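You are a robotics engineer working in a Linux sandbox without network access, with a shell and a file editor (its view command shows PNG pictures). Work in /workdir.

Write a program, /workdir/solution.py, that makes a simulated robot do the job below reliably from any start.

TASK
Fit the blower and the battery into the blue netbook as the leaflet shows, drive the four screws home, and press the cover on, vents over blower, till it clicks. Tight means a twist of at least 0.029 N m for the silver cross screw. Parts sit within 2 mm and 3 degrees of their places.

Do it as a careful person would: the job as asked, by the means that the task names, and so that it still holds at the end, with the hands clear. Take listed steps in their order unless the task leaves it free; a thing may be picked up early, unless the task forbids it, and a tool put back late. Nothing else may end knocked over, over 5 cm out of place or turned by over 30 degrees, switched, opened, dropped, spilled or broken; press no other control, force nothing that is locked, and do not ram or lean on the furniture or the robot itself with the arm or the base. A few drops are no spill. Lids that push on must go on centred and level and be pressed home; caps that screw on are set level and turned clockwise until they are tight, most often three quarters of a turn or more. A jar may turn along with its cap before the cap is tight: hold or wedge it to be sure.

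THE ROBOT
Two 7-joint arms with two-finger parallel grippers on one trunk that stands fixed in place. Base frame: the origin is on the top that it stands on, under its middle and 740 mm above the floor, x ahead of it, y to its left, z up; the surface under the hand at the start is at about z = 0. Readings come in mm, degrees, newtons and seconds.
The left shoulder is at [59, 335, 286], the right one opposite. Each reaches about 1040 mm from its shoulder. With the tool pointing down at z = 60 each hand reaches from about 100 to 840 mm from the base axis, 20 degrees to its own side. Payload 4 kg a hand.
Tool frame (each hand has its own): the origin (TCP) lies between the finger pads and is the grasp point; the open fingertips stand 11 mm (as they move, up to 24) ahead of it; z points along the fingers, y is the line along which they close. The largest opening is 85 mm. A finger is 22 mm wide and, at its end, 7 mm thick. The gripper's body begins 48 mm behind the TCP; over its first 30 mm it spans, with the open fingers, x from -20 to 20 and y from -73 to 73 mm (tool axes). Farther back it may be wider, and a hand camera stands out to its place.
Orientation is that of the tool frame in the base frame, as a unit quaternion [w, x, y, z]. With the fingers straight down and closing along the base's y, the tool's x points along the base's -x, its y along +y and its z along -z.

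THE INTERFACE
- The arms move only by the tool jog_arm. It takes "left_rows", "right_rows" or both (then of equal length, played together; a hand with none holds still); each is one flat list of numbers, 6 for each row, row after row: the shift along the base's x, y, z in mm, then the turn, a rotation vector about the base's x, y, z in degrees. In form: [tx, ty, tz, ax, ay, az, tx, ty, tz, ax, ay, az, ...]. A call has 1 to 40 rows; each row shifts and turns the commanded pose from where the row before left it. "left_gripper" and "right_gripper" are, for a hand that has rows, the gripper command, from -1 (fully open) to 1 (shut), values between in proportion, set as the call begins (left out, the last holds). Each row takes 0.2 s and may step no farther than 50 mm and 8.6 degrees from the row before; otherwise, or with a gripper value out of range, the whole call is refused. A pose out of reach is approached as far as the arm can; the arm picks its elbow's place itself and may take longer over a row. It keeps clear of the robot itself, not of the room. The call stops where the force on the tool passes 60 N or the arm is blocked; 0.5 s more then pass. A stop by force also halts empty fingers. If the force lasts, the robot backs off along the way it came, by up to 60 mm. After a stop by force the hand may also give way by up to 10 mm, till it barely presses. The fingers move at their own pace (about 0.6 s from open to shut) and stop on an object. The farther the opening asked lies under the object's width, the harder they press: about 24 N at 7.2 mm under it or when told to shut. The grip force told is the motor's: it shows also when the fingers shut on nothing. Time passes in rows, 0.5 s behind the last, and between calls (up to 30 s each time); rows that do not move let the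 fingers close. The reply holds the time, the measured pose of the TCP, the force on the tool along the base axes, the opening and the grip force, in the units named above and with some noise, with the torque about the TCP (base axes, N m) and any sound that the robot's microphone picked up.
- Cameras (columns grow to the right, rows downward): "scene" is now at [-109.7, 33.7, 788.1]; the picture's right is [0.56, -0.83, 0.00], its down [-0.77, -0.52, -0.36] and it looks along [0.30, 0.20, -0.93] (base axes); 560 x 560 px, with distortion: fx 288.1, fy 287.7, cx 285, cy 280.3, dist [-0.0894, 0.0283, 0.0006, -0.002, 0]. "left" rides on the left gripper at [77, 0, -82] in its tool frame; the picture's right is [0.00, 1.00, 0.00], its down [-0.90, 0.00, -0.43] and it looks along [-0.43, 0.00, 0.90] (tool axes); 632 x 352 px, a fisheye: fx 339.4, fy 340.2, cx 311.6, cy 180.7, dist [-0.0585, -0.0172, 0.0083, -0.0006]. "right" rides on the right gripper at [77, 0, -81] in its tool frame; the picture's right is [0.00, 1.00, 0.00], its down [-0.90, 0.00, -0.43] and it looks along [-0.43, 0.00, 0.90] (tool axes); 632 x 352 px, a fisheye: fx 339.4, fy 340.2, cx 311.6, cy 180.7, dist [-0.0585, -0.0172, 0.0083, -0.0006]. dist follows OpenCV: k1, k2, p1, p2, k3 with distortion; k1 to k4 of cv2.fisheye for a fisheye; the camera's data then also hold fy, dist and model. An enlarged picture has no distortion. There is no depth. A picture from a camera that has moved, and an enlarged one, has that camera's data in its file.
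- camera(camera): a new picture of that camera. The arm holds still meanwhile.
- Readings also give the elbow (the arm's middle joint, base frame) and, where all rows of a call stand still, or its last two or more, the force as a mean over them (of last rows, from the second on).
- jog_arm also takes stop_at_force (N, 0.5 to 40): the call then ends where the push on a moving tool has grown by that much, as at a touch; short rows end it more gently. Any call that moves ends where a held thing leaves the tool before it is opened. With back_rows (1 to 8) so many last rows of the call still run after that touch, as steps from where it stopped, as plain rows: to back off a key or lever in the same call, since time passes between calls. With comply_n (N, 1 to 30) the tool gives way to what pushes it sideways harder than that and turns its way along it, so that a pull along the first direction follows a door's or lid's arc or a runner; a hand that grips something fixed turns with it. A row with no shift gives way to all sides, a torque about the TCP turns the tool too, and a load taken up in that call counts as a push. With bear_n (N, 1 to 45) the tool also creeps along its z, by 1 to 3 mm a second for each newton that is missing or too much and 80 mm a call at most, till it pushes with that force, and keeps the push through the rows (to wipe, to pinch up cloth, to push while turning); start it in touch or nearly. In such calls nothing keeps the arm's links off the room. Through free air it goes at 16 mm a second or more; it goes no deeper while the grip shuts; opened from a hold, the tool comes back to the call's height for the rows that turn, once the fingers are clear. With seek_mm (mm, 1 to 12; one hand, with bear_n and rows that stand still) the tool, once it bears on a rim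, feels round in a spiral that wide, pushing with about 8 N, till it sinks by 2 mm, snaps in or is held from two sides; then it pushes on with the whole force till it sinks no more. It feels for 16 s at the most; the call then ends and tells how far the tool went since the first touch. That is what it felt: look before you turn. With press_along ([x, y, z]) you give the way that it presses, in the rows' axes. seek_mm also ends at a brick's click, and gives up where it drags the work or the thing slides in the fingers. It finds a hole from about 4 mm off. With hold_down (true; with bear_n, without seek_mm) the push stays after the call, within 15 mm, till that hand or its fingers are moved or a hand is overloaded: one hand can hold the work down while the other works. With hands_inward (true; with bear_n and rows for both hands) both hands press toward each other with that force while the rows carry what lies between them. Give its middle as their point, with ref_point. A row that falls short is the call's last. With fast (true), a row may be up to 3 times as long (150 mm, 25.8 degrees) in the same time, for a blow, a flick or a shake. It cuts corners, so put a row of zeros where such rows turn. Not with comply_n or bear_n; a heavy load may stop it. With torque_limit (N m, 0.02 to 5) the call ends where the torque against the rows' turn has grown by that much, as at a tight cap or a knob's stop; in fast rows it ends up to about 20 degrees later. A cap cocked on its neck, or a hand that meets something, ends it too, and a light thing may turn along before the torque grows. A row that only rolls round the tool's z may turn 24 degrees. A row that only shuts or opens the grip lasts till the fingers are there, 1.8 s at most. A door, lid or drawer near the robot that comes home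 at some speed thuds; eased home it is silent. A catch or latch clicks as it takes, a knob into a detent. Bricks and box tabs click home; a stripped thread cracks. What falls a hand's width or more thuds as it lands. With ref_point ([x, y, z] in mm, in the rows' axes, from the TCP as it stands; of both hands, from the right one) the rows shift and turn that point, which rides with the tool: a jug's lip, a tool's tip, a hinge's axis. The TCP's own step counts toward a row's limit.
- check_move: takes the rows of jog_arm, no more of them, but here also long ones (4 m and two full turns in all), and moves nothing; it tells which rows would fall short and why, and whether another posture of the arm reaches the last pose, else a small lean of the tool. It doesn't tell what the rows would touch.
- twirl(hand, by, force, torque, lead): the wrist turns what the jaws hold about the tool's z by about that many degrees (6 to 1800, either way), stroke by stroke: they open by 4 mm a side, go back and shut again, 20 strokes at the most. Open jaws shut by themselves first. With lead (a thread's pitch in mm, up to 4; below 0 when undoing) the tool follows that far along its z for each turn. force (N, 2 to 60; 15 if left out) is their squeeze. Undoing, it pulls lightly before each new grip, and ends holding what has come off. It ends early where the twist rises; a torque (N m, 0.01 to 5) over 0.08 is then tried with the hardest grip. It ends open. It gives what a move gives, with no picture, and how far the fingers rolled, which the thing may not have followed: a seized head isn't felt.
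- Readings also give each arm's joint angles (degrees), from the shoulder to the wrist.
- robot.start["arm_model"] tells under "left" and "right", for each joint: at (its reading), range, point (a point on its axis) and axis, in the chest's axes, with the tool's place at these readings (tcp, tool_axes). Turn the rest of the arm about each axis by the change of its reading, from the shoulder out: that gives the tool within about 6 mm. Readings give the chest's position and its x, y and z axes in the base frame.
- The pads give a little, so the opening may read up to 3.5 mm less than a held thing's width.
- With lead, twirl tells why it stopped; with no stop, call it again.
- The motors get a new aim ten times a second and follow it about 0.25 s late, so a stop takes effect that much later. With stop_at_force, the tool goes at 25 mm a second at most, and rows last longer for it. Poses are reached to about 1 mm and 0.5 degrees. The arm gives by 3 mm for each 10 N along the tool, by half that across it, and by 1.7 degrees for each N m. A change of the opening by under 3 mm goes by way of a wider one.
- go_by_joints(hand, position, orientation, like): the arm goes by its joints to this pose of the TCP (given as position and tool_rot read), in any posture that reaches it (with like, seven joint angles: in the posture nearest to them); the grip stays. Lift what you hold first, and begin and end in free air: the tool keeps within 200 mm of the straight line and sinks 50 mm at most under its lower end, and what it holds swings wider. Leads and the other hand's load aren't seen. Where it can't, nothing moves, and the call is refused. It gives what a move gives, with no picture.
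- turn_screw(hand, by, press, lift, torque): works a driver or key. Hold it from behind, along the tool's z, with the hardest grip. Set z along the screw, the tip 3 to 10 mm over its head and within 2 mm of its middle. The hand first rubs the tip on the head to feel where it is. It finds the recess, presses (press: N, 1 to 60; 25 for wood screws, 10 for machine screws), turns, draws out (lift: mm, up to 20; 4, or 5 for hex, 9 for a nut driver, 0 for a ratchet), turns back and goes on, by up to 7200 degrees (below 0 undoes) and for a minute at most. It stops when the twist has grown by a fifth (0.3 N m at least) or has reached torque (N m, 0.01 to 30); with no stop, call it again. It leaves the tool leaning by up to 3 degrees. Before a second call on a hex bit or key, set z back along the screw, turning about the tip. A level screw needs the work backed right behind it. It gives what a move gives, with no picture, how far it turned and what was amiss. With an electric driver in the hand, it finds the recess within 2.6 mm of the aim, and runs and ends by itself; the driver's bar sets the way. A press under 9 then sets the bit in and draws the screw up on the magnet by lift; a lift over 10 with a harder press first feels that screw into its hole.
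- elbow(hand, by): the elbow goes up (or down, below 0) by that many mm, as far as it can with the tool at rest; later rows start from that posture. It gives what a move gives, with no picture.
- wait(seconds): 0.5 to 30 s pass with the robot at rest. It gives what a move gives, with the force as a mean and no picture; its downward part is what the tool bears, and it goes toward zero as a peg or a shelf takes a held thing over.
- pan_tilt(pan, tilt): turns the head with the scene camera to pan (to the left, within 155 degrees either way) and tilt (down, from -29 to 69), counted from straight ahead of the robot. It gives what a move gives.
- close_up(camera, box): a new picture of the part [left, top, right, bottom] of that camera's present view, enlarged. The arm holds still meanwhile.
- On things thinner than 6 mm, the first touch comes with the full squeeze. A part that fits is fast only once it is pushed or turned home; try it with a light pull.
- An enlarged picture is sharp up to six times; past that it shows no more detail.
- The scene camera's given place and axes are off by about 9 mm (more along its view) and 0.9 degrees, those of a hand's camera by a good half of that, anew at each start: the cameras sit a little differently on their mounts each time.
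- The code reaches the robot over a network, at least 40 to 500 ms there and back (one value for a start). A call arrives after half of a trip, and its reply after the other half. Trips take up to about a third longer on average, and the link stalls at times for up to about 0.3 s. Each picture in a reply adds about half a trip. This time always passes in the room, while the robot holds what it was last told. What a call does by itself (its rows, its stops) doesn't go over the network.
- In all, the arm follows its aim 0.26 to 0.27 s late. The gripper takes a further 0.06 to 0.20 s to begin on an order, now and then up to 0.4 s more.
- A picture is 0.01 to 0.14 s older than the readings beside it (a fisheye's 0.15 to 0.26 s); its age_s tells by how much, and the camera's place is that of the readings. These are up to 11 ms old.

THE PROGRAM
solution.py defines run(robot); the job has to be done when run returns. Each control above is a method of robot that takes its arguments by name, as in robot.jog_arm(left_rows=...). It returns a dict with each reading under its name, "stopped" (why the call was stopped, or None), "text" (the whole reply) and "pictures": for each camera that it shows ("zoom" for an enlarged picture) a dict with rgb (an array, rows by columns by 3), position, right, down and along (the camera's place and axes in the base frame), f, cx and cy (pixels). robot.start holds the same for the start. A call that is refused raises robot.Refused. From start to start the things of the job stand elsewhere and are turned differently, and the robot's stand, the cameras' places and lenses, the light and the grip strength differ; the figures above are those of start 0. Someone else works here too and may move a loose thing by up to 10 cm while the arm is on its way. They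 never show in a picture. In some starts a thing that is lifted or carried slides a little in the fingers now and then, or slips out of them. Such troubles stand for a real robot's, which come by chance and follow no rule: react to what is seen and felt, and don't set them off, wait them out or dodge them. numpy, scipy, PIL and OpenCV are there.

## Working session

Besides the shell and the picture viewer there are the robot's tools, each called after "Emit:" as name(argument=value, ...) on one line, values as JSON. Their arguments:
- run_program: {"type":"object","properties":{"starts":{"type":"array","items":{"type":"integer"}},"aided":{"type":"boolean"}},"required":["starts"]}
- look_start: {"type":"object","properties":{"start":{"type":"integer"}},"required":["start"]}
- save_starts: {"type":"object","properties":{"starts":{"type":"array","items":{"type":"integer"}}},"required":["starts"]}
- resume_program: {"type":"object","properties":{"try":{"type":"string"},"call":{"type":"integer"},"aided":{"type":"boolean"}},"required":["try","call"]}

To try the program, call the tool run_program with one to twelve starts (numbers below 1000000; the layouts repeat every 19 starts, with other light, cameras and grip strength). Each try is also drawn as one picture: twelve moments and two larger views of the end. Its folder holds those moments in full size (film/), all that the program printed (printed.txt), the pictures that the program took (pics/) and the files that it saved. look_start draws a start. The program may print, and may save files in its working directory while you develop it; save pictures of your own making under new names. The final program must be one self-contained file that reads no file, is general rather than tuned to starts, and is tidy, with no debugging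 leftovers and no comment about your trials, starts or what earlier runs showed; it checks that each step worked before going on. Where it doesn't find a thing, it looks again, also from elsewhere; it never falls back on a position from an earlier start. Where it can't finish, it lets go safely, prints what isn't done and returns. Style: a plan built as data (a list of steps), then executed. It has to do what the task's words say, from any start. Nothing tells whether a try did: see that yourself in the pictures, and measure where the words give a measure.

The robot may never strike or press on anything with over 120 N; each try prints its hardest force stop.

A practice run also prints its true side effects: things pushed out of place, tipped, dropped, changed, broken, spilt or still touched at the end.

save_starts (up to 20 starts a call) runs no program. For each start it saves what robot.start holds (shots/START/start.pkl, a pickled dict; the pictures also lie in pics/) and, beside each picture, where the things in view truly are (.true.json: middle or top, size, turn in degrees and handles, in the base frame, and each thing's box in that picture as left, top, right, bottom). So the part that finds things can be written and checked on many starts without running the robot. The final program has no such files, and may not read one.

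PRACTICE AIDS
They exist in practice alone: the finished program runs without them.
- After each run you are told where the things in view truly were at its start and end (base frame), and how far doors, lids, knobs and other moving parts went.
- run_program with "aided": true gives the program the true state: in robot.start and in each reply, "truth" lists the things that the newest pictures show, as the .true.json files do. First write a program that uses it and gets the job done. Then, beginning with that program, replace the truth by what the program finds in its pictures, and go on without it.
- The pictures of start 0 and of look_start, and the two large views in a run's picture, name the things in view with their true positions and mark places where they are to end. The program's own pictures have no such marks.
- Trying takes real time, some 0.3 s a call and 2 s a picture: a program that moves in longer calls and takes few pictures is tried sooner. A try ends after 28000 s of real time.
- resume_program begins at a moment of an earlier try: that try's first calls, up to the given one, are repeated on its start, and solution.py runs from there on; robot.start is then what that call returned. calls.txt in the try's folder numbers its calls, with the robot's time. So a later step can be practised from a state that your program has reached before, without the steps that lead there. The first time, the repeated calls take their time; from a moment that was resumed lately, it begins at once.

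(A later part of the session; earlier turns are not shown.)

```bash
cd /workdir; cat src/h_bench.py
```

```text
# ---------------------------------------------------------------- knowing where things are

WORK_LOW, WORK_HIGH = (-60, -620), (540, 950)
TILE = 65


class Bench:
    """The robot at its table, and what it knows of the things there.

    `screws` are the loose ones; `heights` has the head's height for each hole with a screw in it.
    `leads` are searches, each with its place, that may turn up a missing screw.
    """

    def __init__(self, robot):
        self.link, self.hands = Link(robot), {}
        self.room = {"table": [box(flat(), (-2000, 2000), (-2000, 2000), (-100, 0))], "trunk": TRUNK}
        for side in ("right", "left"):
            self.hands[side] = Hand(self.link, side, self.hands, self.room)
        self.head = Head(self.link, "scene", self.hands)
        self.things = things_of_the_job()
        self.netbook, self.blower, self.battery, self.cover, self.foot, self.driver = self.things
        self.screws, self.heights, self.leads, self.no_screws, self.numbers = [], {}, [], [], itertools.count(1)
        self.overview, self.viewpoints = [], itertools.cycle([(0, 0), (30, 20), (-30, -15)])
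        self.hand, self.looked = None, False
        self.driver_stowed, self.driver_yaw = True, 0.0

    def note(self, thing, pose, seat=None):
        """Remember where a thing is. `seat` is its pose in the netbook, once it is fitted there."""
        if thing is self.netbook:
            pose = flat(*pose[:2, 3], 0, yaw_of(pose))
        if thing.name in self.room and apart(thing.pose, pose) > 20:
            self.vacate(thing)
        thing.pose, thing.seat = pose, seat
        self.room[thing.name] = thing.shape.blocks(pose)
        if thing is self.foot and self.driver_stowed:
            self.note(self.driver, flat(*pose[:2, 3], DRIVER_REST, self.driver_yaw))
        if thing is self.netbook:
            for part in self.things:
                if part.seat is not None:
                    self.note(part, pose @ part.seat, part.seat)

    def vacate(self, thing):
        """The thing has left its place. The stand that it may have lain on is still there."""
        if thing.base and thing.home is None:
            self.terrain.add(thing.body.corners())
        del self.room[thing.name]

    @property
    def terrain(self):
        return self.room["clutter"][0]

    def resting_things(self):
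        return [thing for thing in self.things + self.screws if thing.name in self.room]

    def known_boxes(self):
        """Boxes round the things that are known, without the screws but with the netbook's mat."""
        return [box(self.netbook.pose, *MAT_SPANS)] + [
            block for thing in self.things for block in self.room.get(thing.name, ())]

    def relief(self, points, without=()):
        """The height of what lies at these places."""
        local = apply(inverse(self.netbook.pose), points)[..., :2]
        tops = MAT_SPANS[2][1] * np.all(np.abs(local) < (MAT_SPANS[0][1], MAT_SPANS[1][1]), -1)
        for thing in self.resting_things():
            if thing not in without:
                own = apply(inverse(thing.pose), points)
                tops = np.maximum(tops, thing.model.heights(own) + (points - own)[..., 2])
        for index, hole in enumerate(HOLES):
            tops = np.where(length(local - hole) < 3, self.heights.get(index, SCREW_SET), tops)
        return tops

    def hole(self, index, height):
        """The middle of a standoff; once the battery is in, midway between that and the middle of its tab."""
        middle = apply(self.netbook.pose, (*HOLES[index], 0))
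        if self.battery.seat is not None:
            middle = (middle + apply(self.battery.pose, (*TABS[index], 0))) / 2
        return flat(*middle[:2], height)

    # -- the two arms

    def park(self):
        """Both arms out of the way. One may have to wait for the other."""
        for hand in self.hands.values():
            with contextlib.suppress(Trouble):
                hand.park()
        for hand in self.hands.values():
            hand.park()

    def parked(self):
        return all(hand.parked for hand in self.hands.values())

    def other(self, hand):
        return next(other for other in self.hands.values() if other is not hand)

    def use(self, hand):
        """Let this hand work, with the other one parked."""
        if len(self.other(hand).load):
            raise OutOfReach("the hand that holds something can't get there")
        self.other(hand).park()
        self.hand = hand
        if not hand.calibrated:
            self.calibrate(hand)

    def face(self, point, distance, slant=0):
        """Bring the working hand's camera to face the point, or else the other hand's."""
        try:
            self.use(self.hand)
            self.hand.face(point, distance, slant)
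        except OutOfReach:
            self.use(self.other(self.hand))
            self.hand.face(point, distance, slant)

    def calibrate(self, hand):
        """Learn how the hand's camera sits on its mount, from views of the netbook with the wrist rolled."""
        for _ in range(3):
            views, way = [], -1 if hand.posture[6] < 0 else 1
            for distance, slant, roll in ((200, 20, 120), (290, 0, 40), (190, 25, -40), (230, -15, -120)):
                hand.face(self.netbook.middle, distance, slant, roll=way * roll)
                if not views:
                    self.spot(self.netbook, [hand.look(self.netbook.middle, 290)], 130)
                views.append(self.hide_parts(hand.look(self.netbook.middle, 190)))
            middle = self.netbook.middle[:2]
            fits = [search(NETBOOK, [view], middle - 30, middle + 30, 0) for view in views]
            seen = [fit.pose if fit else self.netbook.pose for fit in fits]
            fit = measure(NETBOOK, views, self.netbook.pose, 6, (10, 10, 1, 0, 0, 5), mount=hand.mount, seen=seen)
            if fit.score > 0.7:
                hand.calibrated = True
                return self.note(self.netbook, fit.pose)
            hand.mount[:] = 0
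        raise Trouble(f"the {hand.side} camera's pictures of the netbook don't agree")

    def calibrate_head(self):
        """Correct the head camera so that it sees the netbook where a hand has measured it."""
        views = [view for view in self.overview if view.mount is self.head.mount]
        seen = search(NETBOOK, views, self.netbook.middle[:2] - 40, self.netbook.middle[:2] + 40, 0)
        if seen:
            self.head.mount[:3] += (self.netbook.pose - seen.pose)[:3, 3] @ self.head.carrier[:3, :3]
            measure(NETBOOK, views, self.netbook.pose, 6, np.zeros(6), mount=self.head.mount)

    # -- seeing the whole table

    def survey(self):
        """Pictures of the whole table: from the head, and from each hand where its arm hides the table.

        Each survey is taken from a little elsewhere than the last.
        """
        pan, slant = next(self.viewpoints)
        self.park()
        self.head.face(pan, 69)
        views = [self.head.look((330, y, 0), 400) for y in (0, -620, 620)]
        self.overview = balanced(views + [self.head.look((x, y, 0), 150) for y in range(-560, 841, 280) for x in (85, 365)])
        if "walls" not in self.room:
            self.room.update(surroundings(self.overview, []))
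        left_wall = self.room["walls"][1].corners()[:, 1].min()
        for side, y in (("left", np.clip(left_wall - 330, 300, 620)), ("right", -460)):
            hand = self.hands[side]
            hand.face((170, y, 0), 450, slant, yaws=(-15, 0, 15, 165, 180, 195))
            self.overview += balanced(hand.look((130, y + dy, 0), radius) for dy, radius in ((0, 330), (-150, 160), (130, 160)))
            hand.park()

    def find_things(self):
        """Find the loose things and all obstacles in the survey's pictures."""
        for thing in self.things:
            if thing.seat is None and thing.shape is not DRIVER_STANDS and (thing.pose is None or thing.name in self.room):
                fit = self.seek(thing, self.overview, WORK_LOW, WORK_HIGH, thing.base)
                if fit and (thing.pose is None or apart(fit.pose, thing.pose) > 8):
                    self.note(thing, flat(*fit.pose[:2, 3], thing.base, yaw_of(fit.pose)))
        self.room.update(surroundings(self.overview, self.known_boxes()))
        for view in self.overview:
            if any(hand.calibrated and view.mount is hand.mount for hand in self.hands.values()):
                self.terrain.carve(view)
        self.note_specks(self.overview, WORK_LOW, WORK_HIGH)

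    def look_round(self):
        for hand in self.hands.values():
            with contextlib.suppress(Trouble):
                hand.lift(70)
        self.survey()
        fit = search(NETBOOK, self.overview, WORK_LOW, WORK_HIGH, 0)
        if fit is None:
            raise Trouble("the netbook is not in sight")
        self.note(self.netbook, fit.pose)
        self.use(self.hands["right"])
        self.calibrate_head()
        self.find_things()
        for thing in self.things:
            if thing.pose is None:
                self.locate(self.foot if thing is self.driver else thing)
        self.looked = True

    # -- seeing one thing

    def seek(self, thing, views, low, high, base):
        if thing is self.driver:
            return fallen_driver(views, low, high, self.relief(apply(thing.pose, rect(0, 50, -3, 3) @ np.eye(2, 3)), [thing]).max())
        return search(thing.model, views, low, high, base)

    def spot(self, thing, views, margin):
        """Note the thing's pose if the views show it within `margin` of where it was, be it higher or lower."""
        middle, fits = thing.pose[:2, 3], []
        for base in [thing.pose[2, 3]] + [0, 10, 20] * (thing.name in SEATS):
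            if not any(fit.score > 0.75 for fit in fits):
                fits += filter(None, [self.seek(thing, views, middle - margin, middle + margin, base)])
        if fits:
            self.note(thing, max(fits, key=lambda fit: fit.score).pose, thing.seat)
        return bool(fits)

    def hide_parts(self, view):
        """Mark where the view shows things that lie in the netbook."""
        for part in (self.blower, self.battery):
            if part.name in self.room and self.netbook.body.distance(part.pose[:3, 3]) < 0:
                view.hide(part.body.corners())
        return view

    def track_netbook(self, view):
        """Refine the netbook's pose from a picture of a part of it. False if it isn't where it was."""
        fit = measure(NETBOOK, [self.hide_parts(view)], self.netbook.pose, 2, (0.7, 0.7, 0, 0, 0, 0.2))
        if fit.score > 0.6:
            self.note(self.netbook, fit.pose)
        return fit.score > 0.6

    def view_of(self, thing, margin, slant=0):
        """A picture from above of the thing and of `margin` round it."""
        radius = thing.model.radius + margin
        least, slant = (260, 20) if thing is self.foot else (170, slant)
        self.face(thing.middle, np.clip(2 * radius - 50, least, 430), slant)
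        view = self.hand.look(thing.middle, radius)
        self.terrain.carve(view)
        return view

    def locate(self, thing):
        """Measure the thing from close by, looking farther afield if need be. Gives the picture."""
        for last_try in (False, False, False, True):
            if thing.pose is not None:
                before, view = thing.pose, self.view_of(thing, 25)
                if self.spot(thing, [view], 25):
                    if apart(before, thing.pose) < 20:
                        return view
                    continue
                margin = 240 if thing is self.driver else 130
                if self.spot(thing, [self.view_of(thing, margin)], margin):
                    continue
            if not last_try:
                self.survey()
                self.find_things()
        raise Trouble(f"the {thing.name} is not in sight")

    def check_foot(self):
        """Measure the foot and see whether the screwdriver stands in it. Gives the picture."""
        view = self.locate(self.foot)
        neck = apply(self.foot.pose, corners((-3, 0, 3), (-3, 0, 3), range(31, 62, 2)))
        if is_handle(view.sample(neck[None])[0]).mean() < 0.05:
            self.lose_driver(self.foot.pose)
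            raise Trouble("the screwdriver is not in its foot")
        return view

    def lose_driver(self, pose):
        self.driver.shape, self.driver_stowed = DRIVER_LIES, False
        self.note(self.driver, flat(*pose[:2, 3]))

    # -- seeing screws

    def note_screw(self, shape, pose):
        """The loose screw at this pose, be it known or new."""
        screw = next((screw for screw in self.screws if apart(screw.pose, pose) < 7), None)
        if screw is None:
            screw = Thing(f"screw {next(self.numbers)}", shape)
            self.screws.append(screw)
        screw.shape = shape
        self.note(screw, pose)
        return screw

    def forget(self, screw):
        self.screws.remove(screw)
        self.room.pop(screw.name, None)

    def dismiss(self, screw):
        """What was taken for a screw is none, or is gone."""
        self.forget(screw)
        self.no_screws.append(screw.pose)

    def may_be_screw(self, pose):
        taken = self.no_screws + [self.hole(index, 0) for index in self.heights]
        return all(apart(pose, other) > 5 for other in taken)

    def note_specks(self, views, low, high):
        for own in by_camera(views):
            for pose in (flat(*spot) for spot in specks(own, low, high, self.known_boxes())):
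                if self.may_be_screw(pose) and all(apart(pose, screw.pose) > 18 for screw in self.screws):
                    self.note_screw(SCREW_STANDS, pose)

    def resting(self, view, pose, level):
        """Where a screw rests that shows at this pose, with its top `level` over that."""
        pixel, bases = view.pixels(apply(pose, (0, 0, level))), np.arange(0, 30, 0.2)
        tops = np.array([view.ground(pixel, base + level) for base in bases])
        best = np.argmin(10 * np.abs(self.relief(tops, self.screws) - bases) + np.abs(bases - pose[2, 3]))
        return flat(*tops[best, :2], bases[best], yaw_of(pose))

    def screws_in(self, view, place, radius):
        """The shapes and poses of the loose screws that the view shows within `radius` of a place."""
        heads = screw_heads([view], place, radius, place[2], 3 + radius // 4)
        seen = [(SCREW_LIES, pose) for pose in lying_screws(view, place, radius, place[2])]
        seen += [(SCREW_STANDS, head.pose) for head in heads if is_screw(head)]
        seen += [(SCREW_ON_ITS_HEAD, head_down_screw(view, head)) for head in heads]
        found = []
        for shape, pose in seen:
            if pose is not None:
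                pose = self.resting(view, pose, shape.model.level)
                if self.may_be_screw(pose) and all(apart(pose, other) > 6 for _, other in found):
                    found.append((shape, pose))
        return found

    def locate_screw(self, screw):
        """Measure a screw from close by, however it rests. Gives the picture."""
        for slant in (0, 15, -10):
            before, view = screw.pose, self.view_of(screw, 18, slant)
            seen = self.screws_in(view, screw.pose[:3, 3], 16)
            if seen:
                screw.shape, pose = min(seen, key=lambda entry: apart(entry[1], screw.pose))
                self.note(screw, pose)
                if slant or abs(pose - before)[2, 3] < 4:
                    return view
        self.dismiss(screw)
        self.suspect(screw.pose)
        raise Trouble("a screw is not where it was")

    def scan(self, x, y):
        """Look for screws on a stretch of bare table, from a slant, which shows their shanks."""
        self.face(np.array([x, y, 0]), 330, 30)
        views = balanced(self.hand.look((x + dx, y + dy, 0), 85) for dx, dy in corners((-65, 65), (-65, 65)))
        self.note_specks(views, (x - 150, y - 150), (x + 150, y + 150))

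    def comb(self, x, y):
        """Look for screws from close by, whatever they lie on."""
        around = corners(*[np.arange(-30, 31, 10)] * 2, (0,)) + (x, y, 0)
        place = np.array([x, y, np.median(self.relief(around, self.screws))])
        self.face(place, 170)
        for shape, pose in self.screws_in(self.hand.look(place, 45), place, 42):
            self.note_screw(shape, pose)

    def suspect(self, pose):
        """A screw is missing, most likely near this pose."""
        middle, *tiles = sorted(corners(*[(-TILE, 0, TILE)] * 2) + pose[:2, 3], key=lambda tile: length(tile - pose[:2, 3]))
        self.leads = [(self.comb, middle), (self.scan, middle), *[(self.comb, tile) for tile in tiles], *self.leads]

    def plan_search(self):
        """Leads for the whole table, for the netbook and for the surroundings of each other thing."""
        self.no_screws, middle = [], self.netbook.middle[:2]
        shift = np.random.default_rng(next(self.numbers)).uniform(-20, 20, 2)
        stretches = sorted(corners((90, 330), middle[1] + np.arange(-700, 300, 240)) + shift,
                           key=lambda spot: length(spot - (100, middle[1] - 280)))
        tiles = [apply(self.netbook.pose, corners(np.arange(-2.5, 3) * TILE, np.arange(-1.5, 2) * TILE, (0,))),
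                 *[apply(thing.pose, corners(*[(-TILE / 2, TILE / 2)] * 2, (0,))) for thing in (self.foot, self.cover)],
                 apply(self.battery.home, corners(np.arange(-1.5, 2) * TILE, (-TILE / 2, TILE / 2), (0,)))]
        self.leads = [(self.scan, spot) for spot in stretches] + [(self.comb, tile[:2] + shift) for tile in np.vstack(tiles)]

    def leads_followed(self):
        return not self.leads or len(self.screws) + len(self.heights) >= len(HOLES)

    def follow_leads(self):
        while not self.leads_followed():
            look, (x, y) = self.leads.pop(0)
            with contextlib.suppress(OutOfReach):
                look(x, y)
```

```bash
cd /workdir; cat src/i_handling.py
```

```text
# ---------------------------------------------------------------- picking up and putting down

# `after` is the shape in which the thing is put down, and the tool's pose in that.
Grasp = namedtuple("Grasp", "hand hold width posture after score")
Held = namedtuple("Held", "thing grip")
SPIRAL = [(0, 0)] + [(radius * np.cos(angle), radius * np.sin(angle)) for radius, count in ((1, 6), (2, 10))
                     for angle in np.arange(count) * 2 * np.pi / count]


class Handler(Bench):
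    """Moves things about.

    `held` is the thing in the working hand with its pose in the tool's axes; `misses` are tool poses that got no grip.
    """

    def __init__(self, robot):
        super().__init__(robot)
        self.held, self.misses = None, []

    # -- choosing grips and places

    def near(self, thing, pose):
        """What the fingers' ends may come close to when they hold the thing at this pose."""
        known = [other.name for other in self.resting_things()]
        return ["table", thing.name] + [name for name, blocks in self.room.items() if any(
            block.distance(pose[:3, 3]) < (15 if name in known else 4) for block in blocks)]

    def snags(self, thing, tools, opening):
        """A cost for each tool pose: for how deep the open fingers would be in what lies there, and for misses."""
        ends = np.vstack([corners(np.linspace(-11, 11, 9), np.outer((-1, 1), opening / 2 + np.array(outward)).ravel(),
                                  (fingertips(opening) - back,)) for outward, back in (((-2, 0, 2, 4, 6.5), 0), ((9, 12), 14))])
        points = np.array([apply(tool, ends) for tool in tools])
        depths = np.maximum(self.relief(points, [thing]) - points[..., 2], 0).max(1)
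        missed = sum(np.abs((tools - miss) / (0.15, 0.15, 0.15, 3)).max((1, 2)) < 1 for miss in self.misses)
        return 3 * depths + 15 * missed - UNFIT * (depths > 2.5) * (thing in self.screws)

    def placing(self, hand, thing, shape, hold, width, goal, near=None):
        """The stance in which the hand has the thing at the goal. A round thing may be turned."""
        yaws = np.arange(-180, 180, 15) if shape.model.round else np.zeros(1)
        return hand.stance([goal @ flat(yaw=yaw) @ hold for yaw in yaws], width + 8, 0.03 * np.abs(yaws),
                           touching=self.near(thing, goal), rise=shape.rise, near=near)

    def best_grasp(self, thing, goal, shifting=False, hands=None, were=None):
        """The best way to take the thing so that the same hand can put it at `goal` (if one is given), or None.

        `were` is a shape and a pose to suppose for it.
        """
        shape, pose = were or (thing.shape, thing.pose)
        best, most = None, UNFIT / 2
        for hand in sorted(hands or self.hands.values(), key=lambda hand: hand is not self.hand):
            for holds in shape.holds:
                cost = holds.cost + 6 * (hand is not self.hand) + 4 * (not hand.calibrated)
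                if most > 28 - cost or not holds.serve(shifting):
                    continue
                tools, opening = pose @ np.array(holds.poses), holds.width + shape.room
                start = hand.stance(tools, opening, self.snags(thing, tools, opening),
                                    touching=self.near(thing, pose), rise=shape.rise)
                score, hold = start.score - cost, inverse(pose) @ start.pose
                after = holds.turned or (shape, hold)
                if score > most and goal is not None:
                    end = self.placing(hand, thing, *after, holds.width, goal, start.posture)
                    score = min(score, end.score - cost - self.snags(thing, start.pose[None], opening)[0])
                if score > most:
                    best, most = Grasp(hand, hold, holds.width, start.posture, after, score), score
        return best

    def free_places(self, thing, turns=(0, 45, -45, 90, -90, 135, -135, 180)):
        """Places to put the thing down: the stand that it came from, then bare spots of the table nearby."""
        if thing.base and thing.home is not None:
            yield thing.home
        spots = corners(range(40, 480, 20), range(-400, 800, 20), (10,))
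        gaps = [block.distance(spots) for name, blocks in self.room.items()
                if name not in ("table", thing.name) for block in blocks]
        gaps += [length(spots[:, :2] - hand.linkage.shoulder[:2]) - 180 for hand in self.hands.values()]
        lack = np.maximum(thing.model.radius + 30 - np.min(gaps, 0), 0)
        pose, tried = self.held_pose if self.held else thing.pose, []
        for spot in spots[np.argsort(20 * lack + length(spots - pose[:3, 3]))]:
            if len(tried) < 12 and all(length(spot - other) > 70 for other in tried):
                tried.append(spot)
                for turn in (0,) if thing.shape is SCREW_STANDS else turns:
                    yield flat(*spot[:2], 0, yaw_of(pose) + turn)

    def free_place(self, thing, suits):
        for place in filter(suits, self.free_places(thing)):
            return place
        raise OutOfReach(f"there is no place to which the {thing.name} can be brought")

    # -- picking up

    def confirm(self, thing, earlier):
        """With the fingers just over the thing: is it still there? If so, measure it in both pictures."""
        if thing in self.screws:
            return screw_shows(self.hand.look(thing.middle, 12), thing.pose)
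        target = self.foot if thing is self.driver else thing
        view = self.hand.look(target.middle, target.model.radius + 10)
        fit = fit_lying(target.model, [earlier, view], target.pose, 2)
        if measure(target.model, [view], fit.pose, 1, np.zeros(6)).score < 0.4:
            return False
        self.note(target, fit.pose)
        return True

    def lower_fingers(self, shape, target):
        """Lower the open fingers round a thing; round a fallen one till they meet what it lies on. False if they snag."""
        hand = self.hand
        hand.settle(flat(z=shape.rise) @ target, 1.2)
        met = hand.touch(shape.rise - 5, 4, step=3)
        short = (hand.pose - target)[2, 3]
        if shape.fallen:
            hand.settle(flat(z=max(short, 2) + 2 * met) @ target, 0.8)
            hand.touch(14, 1.5, step=0.5)
        elif not met or short < 4:
            hand.settle(flat(z=met * max(short + 0.7, 0)) @ target, 0.8)
        return shape.fallen or not met or short < 4

    def regrip_flats(self):
        """While the fingers are on the edges of the driver's eight-sided handle, turn them toward its flats."""
        hand, way = self.hand, -np.sign(self.hand.posture[6]) * self.hand.linkage.signs[6]
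        for _ in range(3):
            before = hand.opening
            if before < FLATS + 0.5:
                return
            hand.fingers(FLATS + DRIVER_STANDS.room)
            hand.settle(hand.pose @ flat(yaw=way * (22.5 - np.degrees(np.arccos(min(before / EDGES, 1))))))
            hand.fingers(0)
            way *= -1 if hand.opening > before + 0.3 else 1

    def comes_loose(self, thing):
        """A light pull tells a loose screw from something fixed."""
        return thing not in self.screws or not self.hand.jog([[0, 0, 1.5, 0, 0, 0]] * 3, stop_at_force=5)["stopped"]

    def take(self, thing, grasp, view):
        """Grip the thing and lift it. False if that didn't work."""
        hand, shape = grasp.hand, thing.shape
        self.use(hand)
        hand.fingers(grasp.width + shape.room)
        hand.approach(Stance(thing.pose @ grasp.hold, grasp.posture, 0), shape.rise)
        if not (shape.fallen or self.confirm(thing, view)):
            return False
        target = thing.pose @ grasp.hold
        if self.lower_fingers(shape, target):
            hand.fingers(0)
            if shape is DRIVER_STANDS:
                self.regrip_flats()
            grip = inverse(grasp.after[1]) if shape.fallen else inverse(hand.pose) @ thing.pose
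            if abs(hand.opening - grasp.width) < 3.4 and self.comes_loose(thing):
                self.lift_off(thing, grasp.after[0], grip)
                return True
            hand.fingers(grasp.width + shape.room)
        self.misses.append(target)
        hand.lift(shape.rise)
        return False

    def lift_off(self, thing, shape, grip):
        self.vacate(thing)
        if thing.home is None:
            thing.home = thing.pose
        thing.shape, thing.seat = shape, None
        self.driver_stowed &= thing is not self.driver
        grip[1, 3] *= not thing.model.round
        self.hold(thing, grip)
        self.hand.lift(shape.rise)

    def screw_in_the_way(self, part, view, goal, shifting):
        """A screw that stands on the blower or the battery, or so near that the part can't be gripped."""
        if part not in (self.blower, self.battery):
            return None
        for base, reach in ((0, 20), (part.middle[2], 0)):
            for head in filter(is_screw, screw_heads([view], part.middle, part.model.radius + reach, base, 12)):
                pose = self.resting(view, head.pose, SCREW.level)
                if abs(pose[2, 3] - base) < 4 and self.may_be_screw(pose):
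                    self.note_screw(SCREW_STANDS, pose)
        screw = min(self.screws, key=lambda screw: part.body.distance(screw.pose[:3, 3]), default=None)
        gap = part.body.distance(screw.pose[:3, 3]) if screw else np.inf
        on_top = gap < 2 and screw.pose[2, 3] > part.pose[2, 3] + 4
        return screw if on_top or gap < 40 and not self.best_grasp(part, goal, shifting) else None

    def sight(self, thing):
        if thing in self.screws:
            return self.locate_screw(thing)
        return self.check_foot() if thing.shape is DRIVER_STANDS else self.locate(thing)

    def pick(self, thing, goal, shifting=False, hands=None):
        """Take the thing with a hand that can bring it to the goal. If none can, it is first put somewhere else."""
        for _ in range(5):
            shape, grasp = thing.shape, self.best_grasp(thing, goal, shifting, hands)
            chosen = grasp.hand if grasp else self.hand
            self.use(chosen)
            view = self.sight(thing)
            if thing.shape is not shape:
                raise Trouble(f"the {thing.name} doesn't rest as it seemed to")
            screw = self.screw_in_the_way(thing, view, goal, shifting)
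            grasp = self.best_grasp(thing, goal, shifting, hands)
            if screw:
                self.move_aside(screw, self.hole(1, SCREW_SET))
            elif grasp is None and (shifting or shape is DRIVER_STANDS):
                raise OutOfReach(f"the {thing.name} is out of reach")
            elif grasp is None:
                self.move_aside(thing, goal)
            elif grasp.hand in (chosen, self.hand) and self.take(thing, grasp, view):
                return
        raise Trouble(f"the {thing.name} could not be gripped")

    # -- holding

    def hold(self, thing, grip):
        self.held, self.hand.load = Held(thing, grip), thing.shape.balls(grip)

    @property
    def held_pose(self):
        return self.hand.pose @ self.held.grip

    def holds(self, thing):
        return self.held is not None and self.held.thing is thing

    def shift_held(self, shift):
        """The held thing has turned out to be this far from where it was thought to be."""
        self.hold(self.held.thing, inverse(self.hand.pose) @ flat(*shift) @ self.held_pose)

    def stance_for(self, goal):
        thing, grip = self.held
        return self.placing(self.hand, thing, thing.shape, inverse(grip), self.hand.opening, goal)

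    def carry(self, goal):
        """Bring the held thing over the goal."""
        stance = self.stance_for(goal)
        if stance.posture is None:
            raise Trouble(f"the {self.held.thing.name} can't be brought to its place as it is held")
        self.hand.approach(stance, self.held.thing.shape.rise)

    def check_grip(self):
        """Measure how a flat part sits in the fingers. Gives the picture with the part marked as hidden."""
        hand, part = self.hand, self.held.thing
        view = hand.look(apply(hand.pose, (0, 0, 30)), 150, at_load=True)
        pivot = hand.pose @ flat(z=fingertips(hand.opening) - 4)
        play = (3, 0.3, 1.5, 3 if part is self.cover else 0.7, 3, 0.7)
        fit = max((measure(part.model, [view], self.held_pose, reach, play, pivot) for reach in (2.5, 7)),
                  key=lambda fit: fit.score)
        if fit.score > 0.5:
            self.hold(part, inverse(hand.pose) @ fit.pose)
        view.hide(part.shape.blocks(self.held_pose)[0].corners())
        return view

    def check_driver(self, reach=8):
        """Measure how the driver has swung in the fingers. Gives the picture, or None if the driver doesn't show."""
        hand, pivot = self.hand, self.hand.pose @ flat(z=8)
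        if tilt_of(self.held.grip @ DOWN) < 25:
            view = hand.look(apply(self.held_pose, (0, 0, 12)), 21 + reach, at_load=True)
            fit = measure(DRIVER, [view], self.held_pose, reach, (0, 0.3, 0, 0.3, 4, 0), pivot)
        else:
            view = hand.look(apply(self.held_pose, (0, 0, 30)), 50, at_load=True)
            starts = [pivot @ frame(turn=(0, swing, 0)) @ inverse(pivot) @ self.held_pose for swing in range(-16, 17, 4)]
            fit = max((measure(LYING_DRIVER, [view], start @ inverse(DRIVER_LAID), 4, (1, 0.5, 1, 0.5, 4, 0.5), pivot)
                       for start in starts), key=lambda fit: fit.score)
            fit = fit._replace(pose=fit.pose @ DRIVER_LAID)
        if fit.score < 0.5:
            return None
        self.hold(self.driver, inverse(hand.pose) @ fit.pose)
        return view

    # -- putting down

    def hold_at(self, pose, within=0.6):
        """Move the held thing to a pose close by. A round thing stays turned as it is."""
        if self.held.thing.model.round:
            pose = pose @ flat(yaw=yaw_of(inverse(pose) @ self.held_pose))
        self.hand.settle(pose @ inverse(self.held.grip), within)

    def feel(self, goal, above, force, below=3):
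        """Lower the held thing from `above` over the goal till it meets something. Gives the height that is left."""
        self.hold_at(flat(z=above) @ goal)
        self.hand.touch(above + below, force, step=0.6)
        return (self.held_pose - goal)[2, 3]

    def ease_in(self, goal, above, force, slack, step):
        """Lower the held thing into its seat, trying round about if it rides up. True once it is down."""
        for dx, dy in np.multiply(SPIRAL, step):
            left = self.feel(flat(dx, dy) @ goal, above, force)
            if left < slack:
                return True
            self.hand.lift(2)
            above = left + 2
        return False

    def release(self):
        thing, pose = self.held.thing, self.held_pose
        self.held = None
        self.note(thing, pose)
        self.hand.fingers(self.hand.opening + 9)
        self.hand.lift(thing.shape.rise)

    def set_down(self, place):
        thing = self.held.thing
        self.carry(place)
        if thing.name in SEATS:
            self.check_grip()
        self.feel(place, 8, 1.5, below=8)
        self.release()
        self.note(thing, flat(*thing.pose[:2, 3], place[2, 3], yaw_of(thing.pose)))

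    def move_aside(self, thing, goal):
        """Put the thing on a free place from which it can be brought to `goal`."""
        def suits(place):
            grasp = apart(place, thing.pose) > 25 and self.best_grasp(thing, place, shifting=True)
            return grasp and self.best_grasp(thing, goal, were=(grasp.after[0], place))

        if not self.best_grasp(thing, None, shifting=True):
            raise OutOfReach(f"the {thing.name} is out of reach")
        place = self.free_place(thing, suits)
        self.pick(thing, place, shifting=True)
        self.set_down(place)

    def stow_driver(self):
        """Stand the held driver in its foot."""
        self.locate(self.foot)
        goal = flat(*self.foot.pose[:2, 3], DRIVER_REST)
        self.carry(goal)
        self.check_driver()
        if self.feel(goal, 42, 3) > 11:
            self.hand.jog([[0] * 6] * 5, bear_n=5, seek_mm=4, press_along=[0, 0, -1])
            self.shift_held((*(goal - self.held_pose)[:2, 3], 0))
            self.hand.lift(3)
            if not self.ease_in(goal, self.held_pose[2, 3] - DRIVER_REST, 3, 11, 1.2):
                raise Trouble("the screwdriver doesn't go into its foot")
        self.driver_yaw, self.driver_stowed = yaw_of(self.held_pose), True
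        self.release()
        self.check_foot()

    def put_away(self):
        """Put down what is held: the driver into its foot, if it can, and anything else on a free place."""
        if self.held.thing.shape is DRIVER_STANDS:
            self.stow_driver()
        else:
            self.set_down(self.free_place(self.held.thing, lambda place: self.stance_for(place).score > 0))

    def note_slip(self):
        """The held thing has left the fingers, about where they are now."""
        thing, pose = self.held.thing, self.held_pose
        self.held = None
        if thing in self.screws:
            self.forget(thing)
            self.suspect(pose)
        elif thing.shape is DRIVER_STANDS and apart(pose, self.foot.pose) < 6 and pose[2, 3] < 36:
            self.driver_stowed = True
            self.note(self.foot, self.foot.pose)
        elif thing is self.driver:
            self.lose_driver(pose)
        else:
            self.note(thing, flat(*pose[:2, 3], self.relief(pose[:3, 3]), yaw_of(pose)))
```

```bash
cd /workdir; cat src/j_fitting.py src/k_plan.py
```

```text
# ---------------------------------------------------------------- the steps of the job

PRESS, TWIST = 6, 0.07
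Driving = namedtuple("Driving", "stance stroke score")


class Fitter(Handler):
    """Does the steps. `tight` are the holes whose screws are home; `trouble` is what has last gone wrong."""

    def __init__(self, robot):
        super().__init__(robot)
        self.tight, self.trouble, self.reachable = set(), None, False

    # -- making room

    def in_reach(self, shift):
        """Could the hands fit the battery and drive all screws with ease, were the netbook so much farther away?"""
        battery, netbook, hands = self.battery, self.netbook.pose @ flat(0, shift), self.hands.values()
        return (any(self.placing(hand, battery, battery.shape, holds.poses[0], holds.width, netbook @ SEATS["battery"]).score > 20
                    for hand in hands for holds in battery.shape.holds if not holds.spare)
                and all(any(self.driving(hand, netbook @ flat(*hole, HEAD_HOME), inverse(DRIVER_HOLD)).score > -7 for hand in hands)
                        for hole in HOLES))

    def make_reachable(self):
        """Draw a netbook that lies too close to a shoulder a little way off, with the fingertips inside its far wall."""
        shift = next(filter(self.in_reach, (0, 20, 25)), 30)
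        if shift:
            self.locate(self.netbook)
            self.poke([self.netbook.pose @ hold((8, 80, 17.5), yaw, 0, 0) for yaw in (0, 180)], self.netbook, 25)
            if self.hand.touch(25, 4, step=3):
                raise Trouble("the fingers don't get into the netbook")
        self.reachable = True
        if shift:
            away = np.r_[self.netbook.pose[:3, 1], 0, 0, 0]
            self.hand.jog([away * (shift + 4) / 20] * 20, stop_at_force=30)
            self.hand.jog([-2 * away] * 2)
            self.hand.lift(30)
            self.note(self.netbook, self.netbook.pose @ flat(0, shift))
            self.locate(self.netbook)

    def poke(self, tools, thing, rise):
        """Bring a hand's shut fingers `rise` over the best of these tool poses on the thing."""
        stances = {hand: hand.stance(tools, 0, 15 * (hand is not self.hand), touching=self.near(thing, thing.pose), rise=rise)
                   for hand in self.hands.values()}
        hand = max(stances, key=lambda hand: stances[hand].score)
        if stances[hand].posture is None:
            raise OutOfReach(f"the {thing.name} is out of reach")
        self.use(hand)
        hand.fingers(0)
        hand.approach(stances[hand], rise)
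        hand.settle(flat(z=rise) @ stances[hand].pose, 1)

    def strays(self):
        """The loose screws that have fallen over or are not on the table; the highest first."""
        return sorted((screw for screw in self.screws if screw.shape.fallen or screw.pose[2, 3] > 3),
                      key=lambda screw: -screw.pose[2, 3])

    def stand_stray(self):
        """Stand a stray screw on the table."""
        screw, hole = self.strays()[0], self.hole(1, SCREW_SET)
        self.locate_screw(screw)
        if screw not in self.strays():
            return
        if not self.best_grasp(screw, None, shifting=True) and not self.best_grasp(screw, None):
            return self.make_way(screw)
        places = list(itertools.islice(filter(lambda place: self.best_grasp(screw, hole, were=(SCREW_STANDS, place)),
                                              self.free_places(screw, turns=(0,))), 4))
        if not places:
            raise OutOfReach("there is no free place for a screw")
        place = next((place for place in places if self.best_grasp(screw, place)), places[0])
        self.pick(screw, place)
        self.set_down(place)

    def make_way(self, screw):
        """Take away what keeps the fingers from a screw: first the screws that stand in the battery, then the part."""
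        part = min((self.blower, self.battery, self.cover), key=lambda part: part.body.distance(screw.pose[:3, 3]))
        if part.body.distance(screw.pose[:3, 3]) > 25 or part is self.battery and min(self.heights.values(), default=99) < HEAD_SET:
            self.dismiss(screw)
        elif part is self.battery and self.heights:
            index, _ = self.heights.popitem()
            self.move_aside(self.note_screw(SCREW_STANDS, self.hole(index, SCREW_SET)), self.hole(index, SCREW_SET))
        else:
            self.move_aside(part, self.netbook.pose @ SEATS[part.name])

    # -- the parts

    def bring(self, part):
        """Hold the part over its place, with both it and the netbook measured. Gives the place."""
        seat = SEATS[part.name]
        self.pick(part, self.netbook.pose @ seat)
        for _ in range(3):
            self.carry(self.netbook.pose @ seat)
            view = self.check_grip()
            if part is self.cover or self.track_netbook(view):
                return self.netbook.pose @ seat
            self.locate(self.netbook)
        raise Trouble(f"the netbook doesn't show under the {part.name}")

    def press(self, force):
        self.hand.jog([[0] * 6] * 5, bear_n=force, press_along=[0, 0, -1])
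        self.hand.nudge(self.hand.pose)

    def sits(self, part):
        """Measure whether the part is in its place, and note it."""
        part.seat = None
        view = self.locate(part)
        if part is not self.cover and not self.track_netbook(view):
            self.locate(self.netbook)
        seat = inverse(self.netbook.pose) @ part.pose
        error = inverse(SEATS[part.name]) @ seat
        slack = 4 if part is self.cover and self.clicked() else 1
        if length(error[:2, 3]) < 1.5 * slack and error[2, 3] < 1.3 * slack and length(turn_of(error)) < 2 * slack:
            self.note(part, part.pose, seat)
        return part.seat is not None

    def check_seated(self, part):
        if not self.sits(part):
            raise Trouble(f"the {part.name} doesn't sit in its place")

    def fit_part(self, part):
        """Put the blower or the battery into its bay."""
        if not self.ease_in(self.bring(part), 10, 3, 1.5, 0.7):
            raise Trouble(f"the {part.name} doesn't go into its bay")
        self.press(8)
        self.release()
        self.check_seated(part)

    # -- setting screws

    def set_screw(self, index):
        """Stand the nearest loose screw in a hole."""
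        screw = min(self.screws, key=lambda screw: apart(screw.pose, self.hole(index, 0)))
        self.pick(screw, self.hole(index, SCREW_SET))
        hand = self.hand
        self.carry(self.hole(index, SCREW_SET))
        if not self.track_netbook(hand.look(apply(hand.pose, (0, 0, 40)), 110)):
            self.locate(self.netbook)
            self.carry(self.hole(index, SCREW_SET))
        beside = flat(*3.7 * hand.pose[:2, 1]) @ self.hole(index, TAB_TOP)
        self.shift_held((0, 0, -self.feel(beside, 6, 2, below=5)))
        hand.lift(2)
        head = apply(self.held_pose, (0, 0, SCREW.level))
        seen = screw_heads([hand.look(head, 14, at_load=True)], head, 4, self.held_pose[2, 3])
        if seen and seen[0].ring > 0.6:
            self.shift_held((seen[0].pose - self.held_pose)[:3, 3])
        if not self.ease_in(self.hole(index, SCREW_SET), 5.2, 2, 1.5, 0.8):
            raise Trouble("the screw doesn't find its hole")
        self.release()
        self.forget(screw)
        self.heights[index] = HEAD_SET
        self.check_hole(index)

    def check_hole(self, index):
        """See that a screw stands in this hole."""
        for last_try in (False, True):
            head = self.hole(index, self.heights[index])
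            self.face(head[:3, 3], 170, 12 * last_try)
            seen = screw_heads([self.hand.look(head[:3, 3], 17)], head[:3, 3], 5, head[2, 3] - SCREW.level)
            if seen and seen[0].ring > 0.55 and seen[0].cross > 0.15 and apart(seen[0].pose, head) < 1.5 + last_try:
                return
            if not last_try:
                self.locate(self.netbook)
        del self.heights[index]
        self.suspect(head)
        raise Trouble("the screw doesn't stand in its hole")

    # -- driving screws

    def retrieve_driver(self):
        self.pick(self.driver, flat(*self.foot.pose[:2, 3], DRIVER_REST))
        self.stow_driver()

    def driving(self, hand, tip, grip):
        """The stance at the start of each stroke, and its length. The driver leans a little where the arm needs that."""
        best = Driving(None, 0, UNFIT / 2)
        for cost, lean, stroke in sorted((4 * lean + 12 * (stroke < 180), lean, stroke)
                                         for lean in range(0, 9, 2) for stroke in (180, 90)):
            if best.score > 28 - cost:
                break
            options = itertools.product(range(0, 360, 30 if lean else 360), range(0, 360, 15))
            stance = hand.stance([tip @ flat(yaw=way) @ frame(turn=(lean, 0, 0)) @ flat(yaw=yaw) @ inverse(grip)
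                                  for way, yaw in options], FLATS, cost, rise=20, stroke=stroke, spindle=grip)
            best = max(best, Driving(stance, stroke, stance.score), key=lambda driving: driving.score)
        return best

    def driver_askew(self):
        """Has the driver slid or swung so far in the fingers that it needs a new grip?"""
        grip = DRIVER_HOLD @ self.held.grip
        return tilt_of(grip) > 6 or abs(grip[2, 3]) > 9

    def take_driver(self, index):
        """Have the driver, well gripped, in a hand that can drive this screw."""
        home, tip = flat(*self.foot.pose[:2, 3], DRIVER_REST), self.hole(index, HEAD_HOME)
        scores = {hand: self.driving(hand, tip, inverse(DRIVER_HOLD)).score + 12 * bool(len(hand.load))
                  for hand in self.hands.values() if self.best_grasp(self.driver, home, hands=[hand], were=(DRIVER_STANDS, home))}
        hand = max(scores, key=scores.get, default=None)
        if hand is None or scores[hand] < UNFIT / 4:
            raise OutOfReach("no hand can reach both the screwdriver and the screw")
        if self.held and (hand is not self.hand or self.driver_askew()
                          or self.driving(hand, tip, self.held.grip).stance is None):
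            self.stow_driver()
        if not self.held:
            self.pick(self.driver, home, hands=[hand])

    def gauge_driver(self, index, axis):
        """Find the driver's tip: by a touch on the netbook's floor, and by a picture."""
        hand = self.hand
        floor = flat(*apply(self.netbook.pose, (0.78 * HOLES[index][0], -5, FLOOR))) @ axis
        hand.lift(max(12, 44 - self.held_pose[2, 3]))
        self.hold_at(flat(z=34) @ floor, 2)
        self.check_driver()
        hand.touch(24, 2, step=2)
        hand.lift(3)
        self.shift_held((0, 0, -self.feel(floor, self.held_pose[2, 3] - FLOOR, 2, below=8)))
        hand.lift(32)
        if not self.check_driver():
            raise Trouble("the screwdriver doesn't show in the fingers")

    def aim_at_screw(self, head):
        """From one picture: how the driver sits in the fingers, and where the screw's head is now.

        None if the driver has slid.
        """
        before, view = self.held_pose, self.check_driver(3)
        if view is None or apart(before, self.held_pose) > 2.5:
            return None
        seen = screw_heads([view], head, 4, head[2] - SCREW.level)
        if not seen or seen[0].ring < 0.55:
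            raise Trouble("the screw is not under the screwdriver")
        return np.r_[seen[0].pose[:2, 3], head[2]]

    def drive_screw(self, index):
        """Turn the screw in, stroke by stroke, till it is down and has stopped two strokes by its twist.

        When a stroke ends at a height that doesn't fit, the driver may have slid and is gauged anew.
        """
        if not self.held:
            self.check_hole(index)
        self.take_driver(index)
        hand = self.hand
        for _ in range(2):
            stance, stroke, _ = self.driving(hand, self.hole(index, HEAD_HOME), self.held.grip)
            if stance is None:
                raise Trouble("the screw can't be reached as the screwdriver is held")
            hand.approach(stance, 22)
            if self.track_netbook(hand.look(apply(hand.pose, (0, 0, 70)), 110)):
                break
            self.locate(self.netbook)
        axis = frame(turn=turn_of(stance.pose @ self.held.grip))
        head, stops, gauged = self.hole(index, self.heights[index])[:3, 3], 0, False
        for _ in range(4500 // stroke):
            fresh = not gauged
            if fresh:
                self.gauge_driver(index, axis)
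            if self.driver_askew():
                raise Trouble("the screwdriver has slid in the fingers")
            hover = flat(*head) @ axis @ flat(z=13) @ inverse(self.held.grip)
            if abs(hand.posture[2]) > 30:
                hand.approach(Stance(hover, stance.posture, 0), 15)
            hand.settle(hover, 3)
            aim = self.aim_at_screw(head)
            gauged = aim is not None
            if gauged:
                head = aim
                top, tight = self.stroke(flat(*head) @ axis, stroke)
                gauged = -1.2 < top - head[2] < 0.9
                if gauged or fresh:
                    self.heights[index] = head[2] = np.clip(top, HEAD_HOME, HEAD_SET)
                stops = stops + 1 if tight and gauged and top < HEAD_HOME + 1.2 else 0
            if stops == 2:
                self.tight.add(index)
                return hand.lift(12)
            hand.roll((yaw_of(inverse(self.held_pose) @ axis) + 90) % 360 - 90, self.held_pose)
        raise Trouble("the screw doesn't get tight")

    def stroke(self, head, angle):
        """Set the bit on the head, turn it and lift it. Gives the head's height, and whether the twist rose."""
        hand = self.hand
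        hand.settle(head @ flat(z=2.5) @ inverse(self.held.grip), 1)
        reply = hand.roll(-angle, self.held_pose, [[0] * 6] * 3, bear_n=PRESS, torque_limit=TWIST, comply_n=2)
        top = self.held_pose[2, 3] + RECESS
        if top < HEAD_HOME + 1.2 or reply["stopped"]:
            self.draw_out()
        hand.nudge(flat(*(max(top, head[2, 3]) + 13 - self.held_pose[2, 3]) * head[:3, 2]) @ hand.pose)
        return top, "torque" in (reply["stopped"] or "")

    def draw_out(self):
        """Take the twist off the bit and lift it out of the head, so that the netbook doesn't come along."""
        up = [*self.held_pose[:3, 2], 0, 0, 0]
        for back in (2, 2, -2, 4):
            self.hand.roll(back, self.held_pose, [up])
            if not self.hand.jog([up] * 7, stop_at_force=4)["stopped"]:
                return

    # -- the cover

    def clicked(self):
        """Has the cover been heard to snap on, and not to pop off since?"""
        return self.link.heard.rfind("snap") > self.link.heard.rfind("pop")

    def take_cover_off(self):
        self.move_aside(self.cover, self.netbook.pose @ SEATS["cover"])

    def lay_cover(self):
        """Lay the cover on the netbook and press it down while it is held."""
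        if self.netbook.body.distance(self.cover.shape.balls(self.cover.pose)[:, :3] * (1, 1, 0.3)).min() < 0:
            if self.sits(self.cover):
                return
            self.take_cover_off()
        self.check_seated(self.blower)
        self.link.heard = ""
        if not self.ease_in(self.bring(self.cover), 12, 3, 3.5, 1) and not self.clicked():
            raise Trouble("the cover doesn't go down")
        for force in (8, 14, 22):
            if not self.clicked():
                self.press(force)
        self.release()
        self.check_seated(self.cover)

    def press_cover(self):
        """Press the middle of a cover that hasn't clicked yet. If that doesn't help, take it off again."""
        self.poke([self.cover.pose @ hold((0, 0, 6), yaw, lean, 0) for yaw in range(0, 360, 30) for lean in (0, 10)], self.cover, 15)
        self.hand.touch(22, 4)
        for force in (20, 30, 40):
            if not self.clicked():
                self.press(force)
        self.hand.lift(30)
        if not self.clicked():
            self.take_cover_off()

    # -- when a step has gone wrong

    def recover(self):
        """Take stock of what the hand holds, raise it clear and empty it."""
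        had_driver = self.holds(self.driver)
        if self.held and not len(self.hand.load):
            self.note_slip()
        if self.holds(self.cover) and self.clicked():
            self.release()
        if self.hand and self.hand.pose[2, 3] < 160:
            with contextlib.suppress(Stuck):
                if not self.held:
                    self.hand.fingers(min(self.hand.opening + 9, 85))
                self.hand.lift(35)
        if self.held:
            self.put_away()
        elif had_driver and self.driver_stowed:
            self.check_foot()
        self.trouble = None

    def give_up(self):
        """Put down what is held, if need be just anywhere, and take the hands away."""
        with contextlib.suppress(Trouble):
            self.recover()
        with contextlib.suppress(Trouble):
            if self.held and len(self.hand.load):
                self.set_down(self.free_place(self.held.thing, lambda place: self.stance_for(place).score > -20))
        with contextlib.suppress(Trouble):
            self.park()


# ---------------------------------------------------------------- the plan

# The first step that isn't done is always the next one, so a mishap leads back to the steps that mend it.
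Step = namedtuple("Step", "words done action tries")


def make_plan(fitter):
    def fitted(part):
        return lambda: part.seat is not None

    holes = range(len(HOLES))
    return [
        Step("raise the hand clear and empty it", lambda: not fitter.trouble, fitter.recover, 60),
        Step("look at the table", lambda: fitter.looked, fitter.look_round, 3),
        Step("pick up the fallen screwdriver", lambda: not fitter.driver.shape.fallen, fitter.retrieve_driver, 10),
        Step("look for a missing screw", fitter.leads_followed, fitter.follow_leads, 30),
        Step("stand stray screws on the table", lambda: not fitter.strays(), fitter.stand_stray, 30),
        Step("bring the netbook within reach", lambda: fitter.reachable, fitter.make_reachable, 3),
        Step("fit the blower", fitted(fitter.blower), partial(fitter.fit_part, fitter.blower), 10),
        Step("fit the battery", fitted(fitter.battery), partial(fitter.fit_part, fitter.battery), 10),
        Step("find the screws", lambda: fitter.screws or len(fitter.heights) == len(holes), fitter.plan_search, 3),
        *[Step(f"stand a screw in hole {index + 1}", partial(contains, fitter.heights, index),
               partial(fitter.set_screw, index), 12) for index in holes],
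        *[Step(f"drive the screw in hole {index + 1} home", partial(contains, fitter.tight, index),
               partial(fitter.drive_screw, index), 8) for index in holes],
        Step("put the screwdriver back", lambda: fitter.driver_stowed, fitter.stow_driver, 5),
        Step("lay the cover on", fitted(fitter.cover), fitter.lay_cover, 8),
        Step("press the cover till it clicks", fitter.clicked, fitter.press_cover, 3),
        Step("take the hands away", fitter.parked, fitter.park, 4)]


def execute(plan, fitter):
    """Work till every step is done or one has used up its tries. Gives what has last gone wrong in that case."""
    runs, last = Counter(), "a step had no effect"
    while step := next((step for step in plan if not step.done()), None):
        runs[step.words] += 1
        if runs[step.words] > step.tries:
            return last
        try:
            step.action()
        except Exception as trouble:
            fitter.trouble = last = f"{step.words}: {trouble}"
    return None


def run(robot):
    fitter = Fitter(robot)
    plan = make_plan(fitter)
    trouble = execute(plan, fitter)
    if trouble is None:
        print("All steps are done.")
        return
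    fitter.give_up()
    print(f"Stopped ({trouble}). Not done: " + "; ".join(step.words for step in plan if not step.done()) + ".")
```

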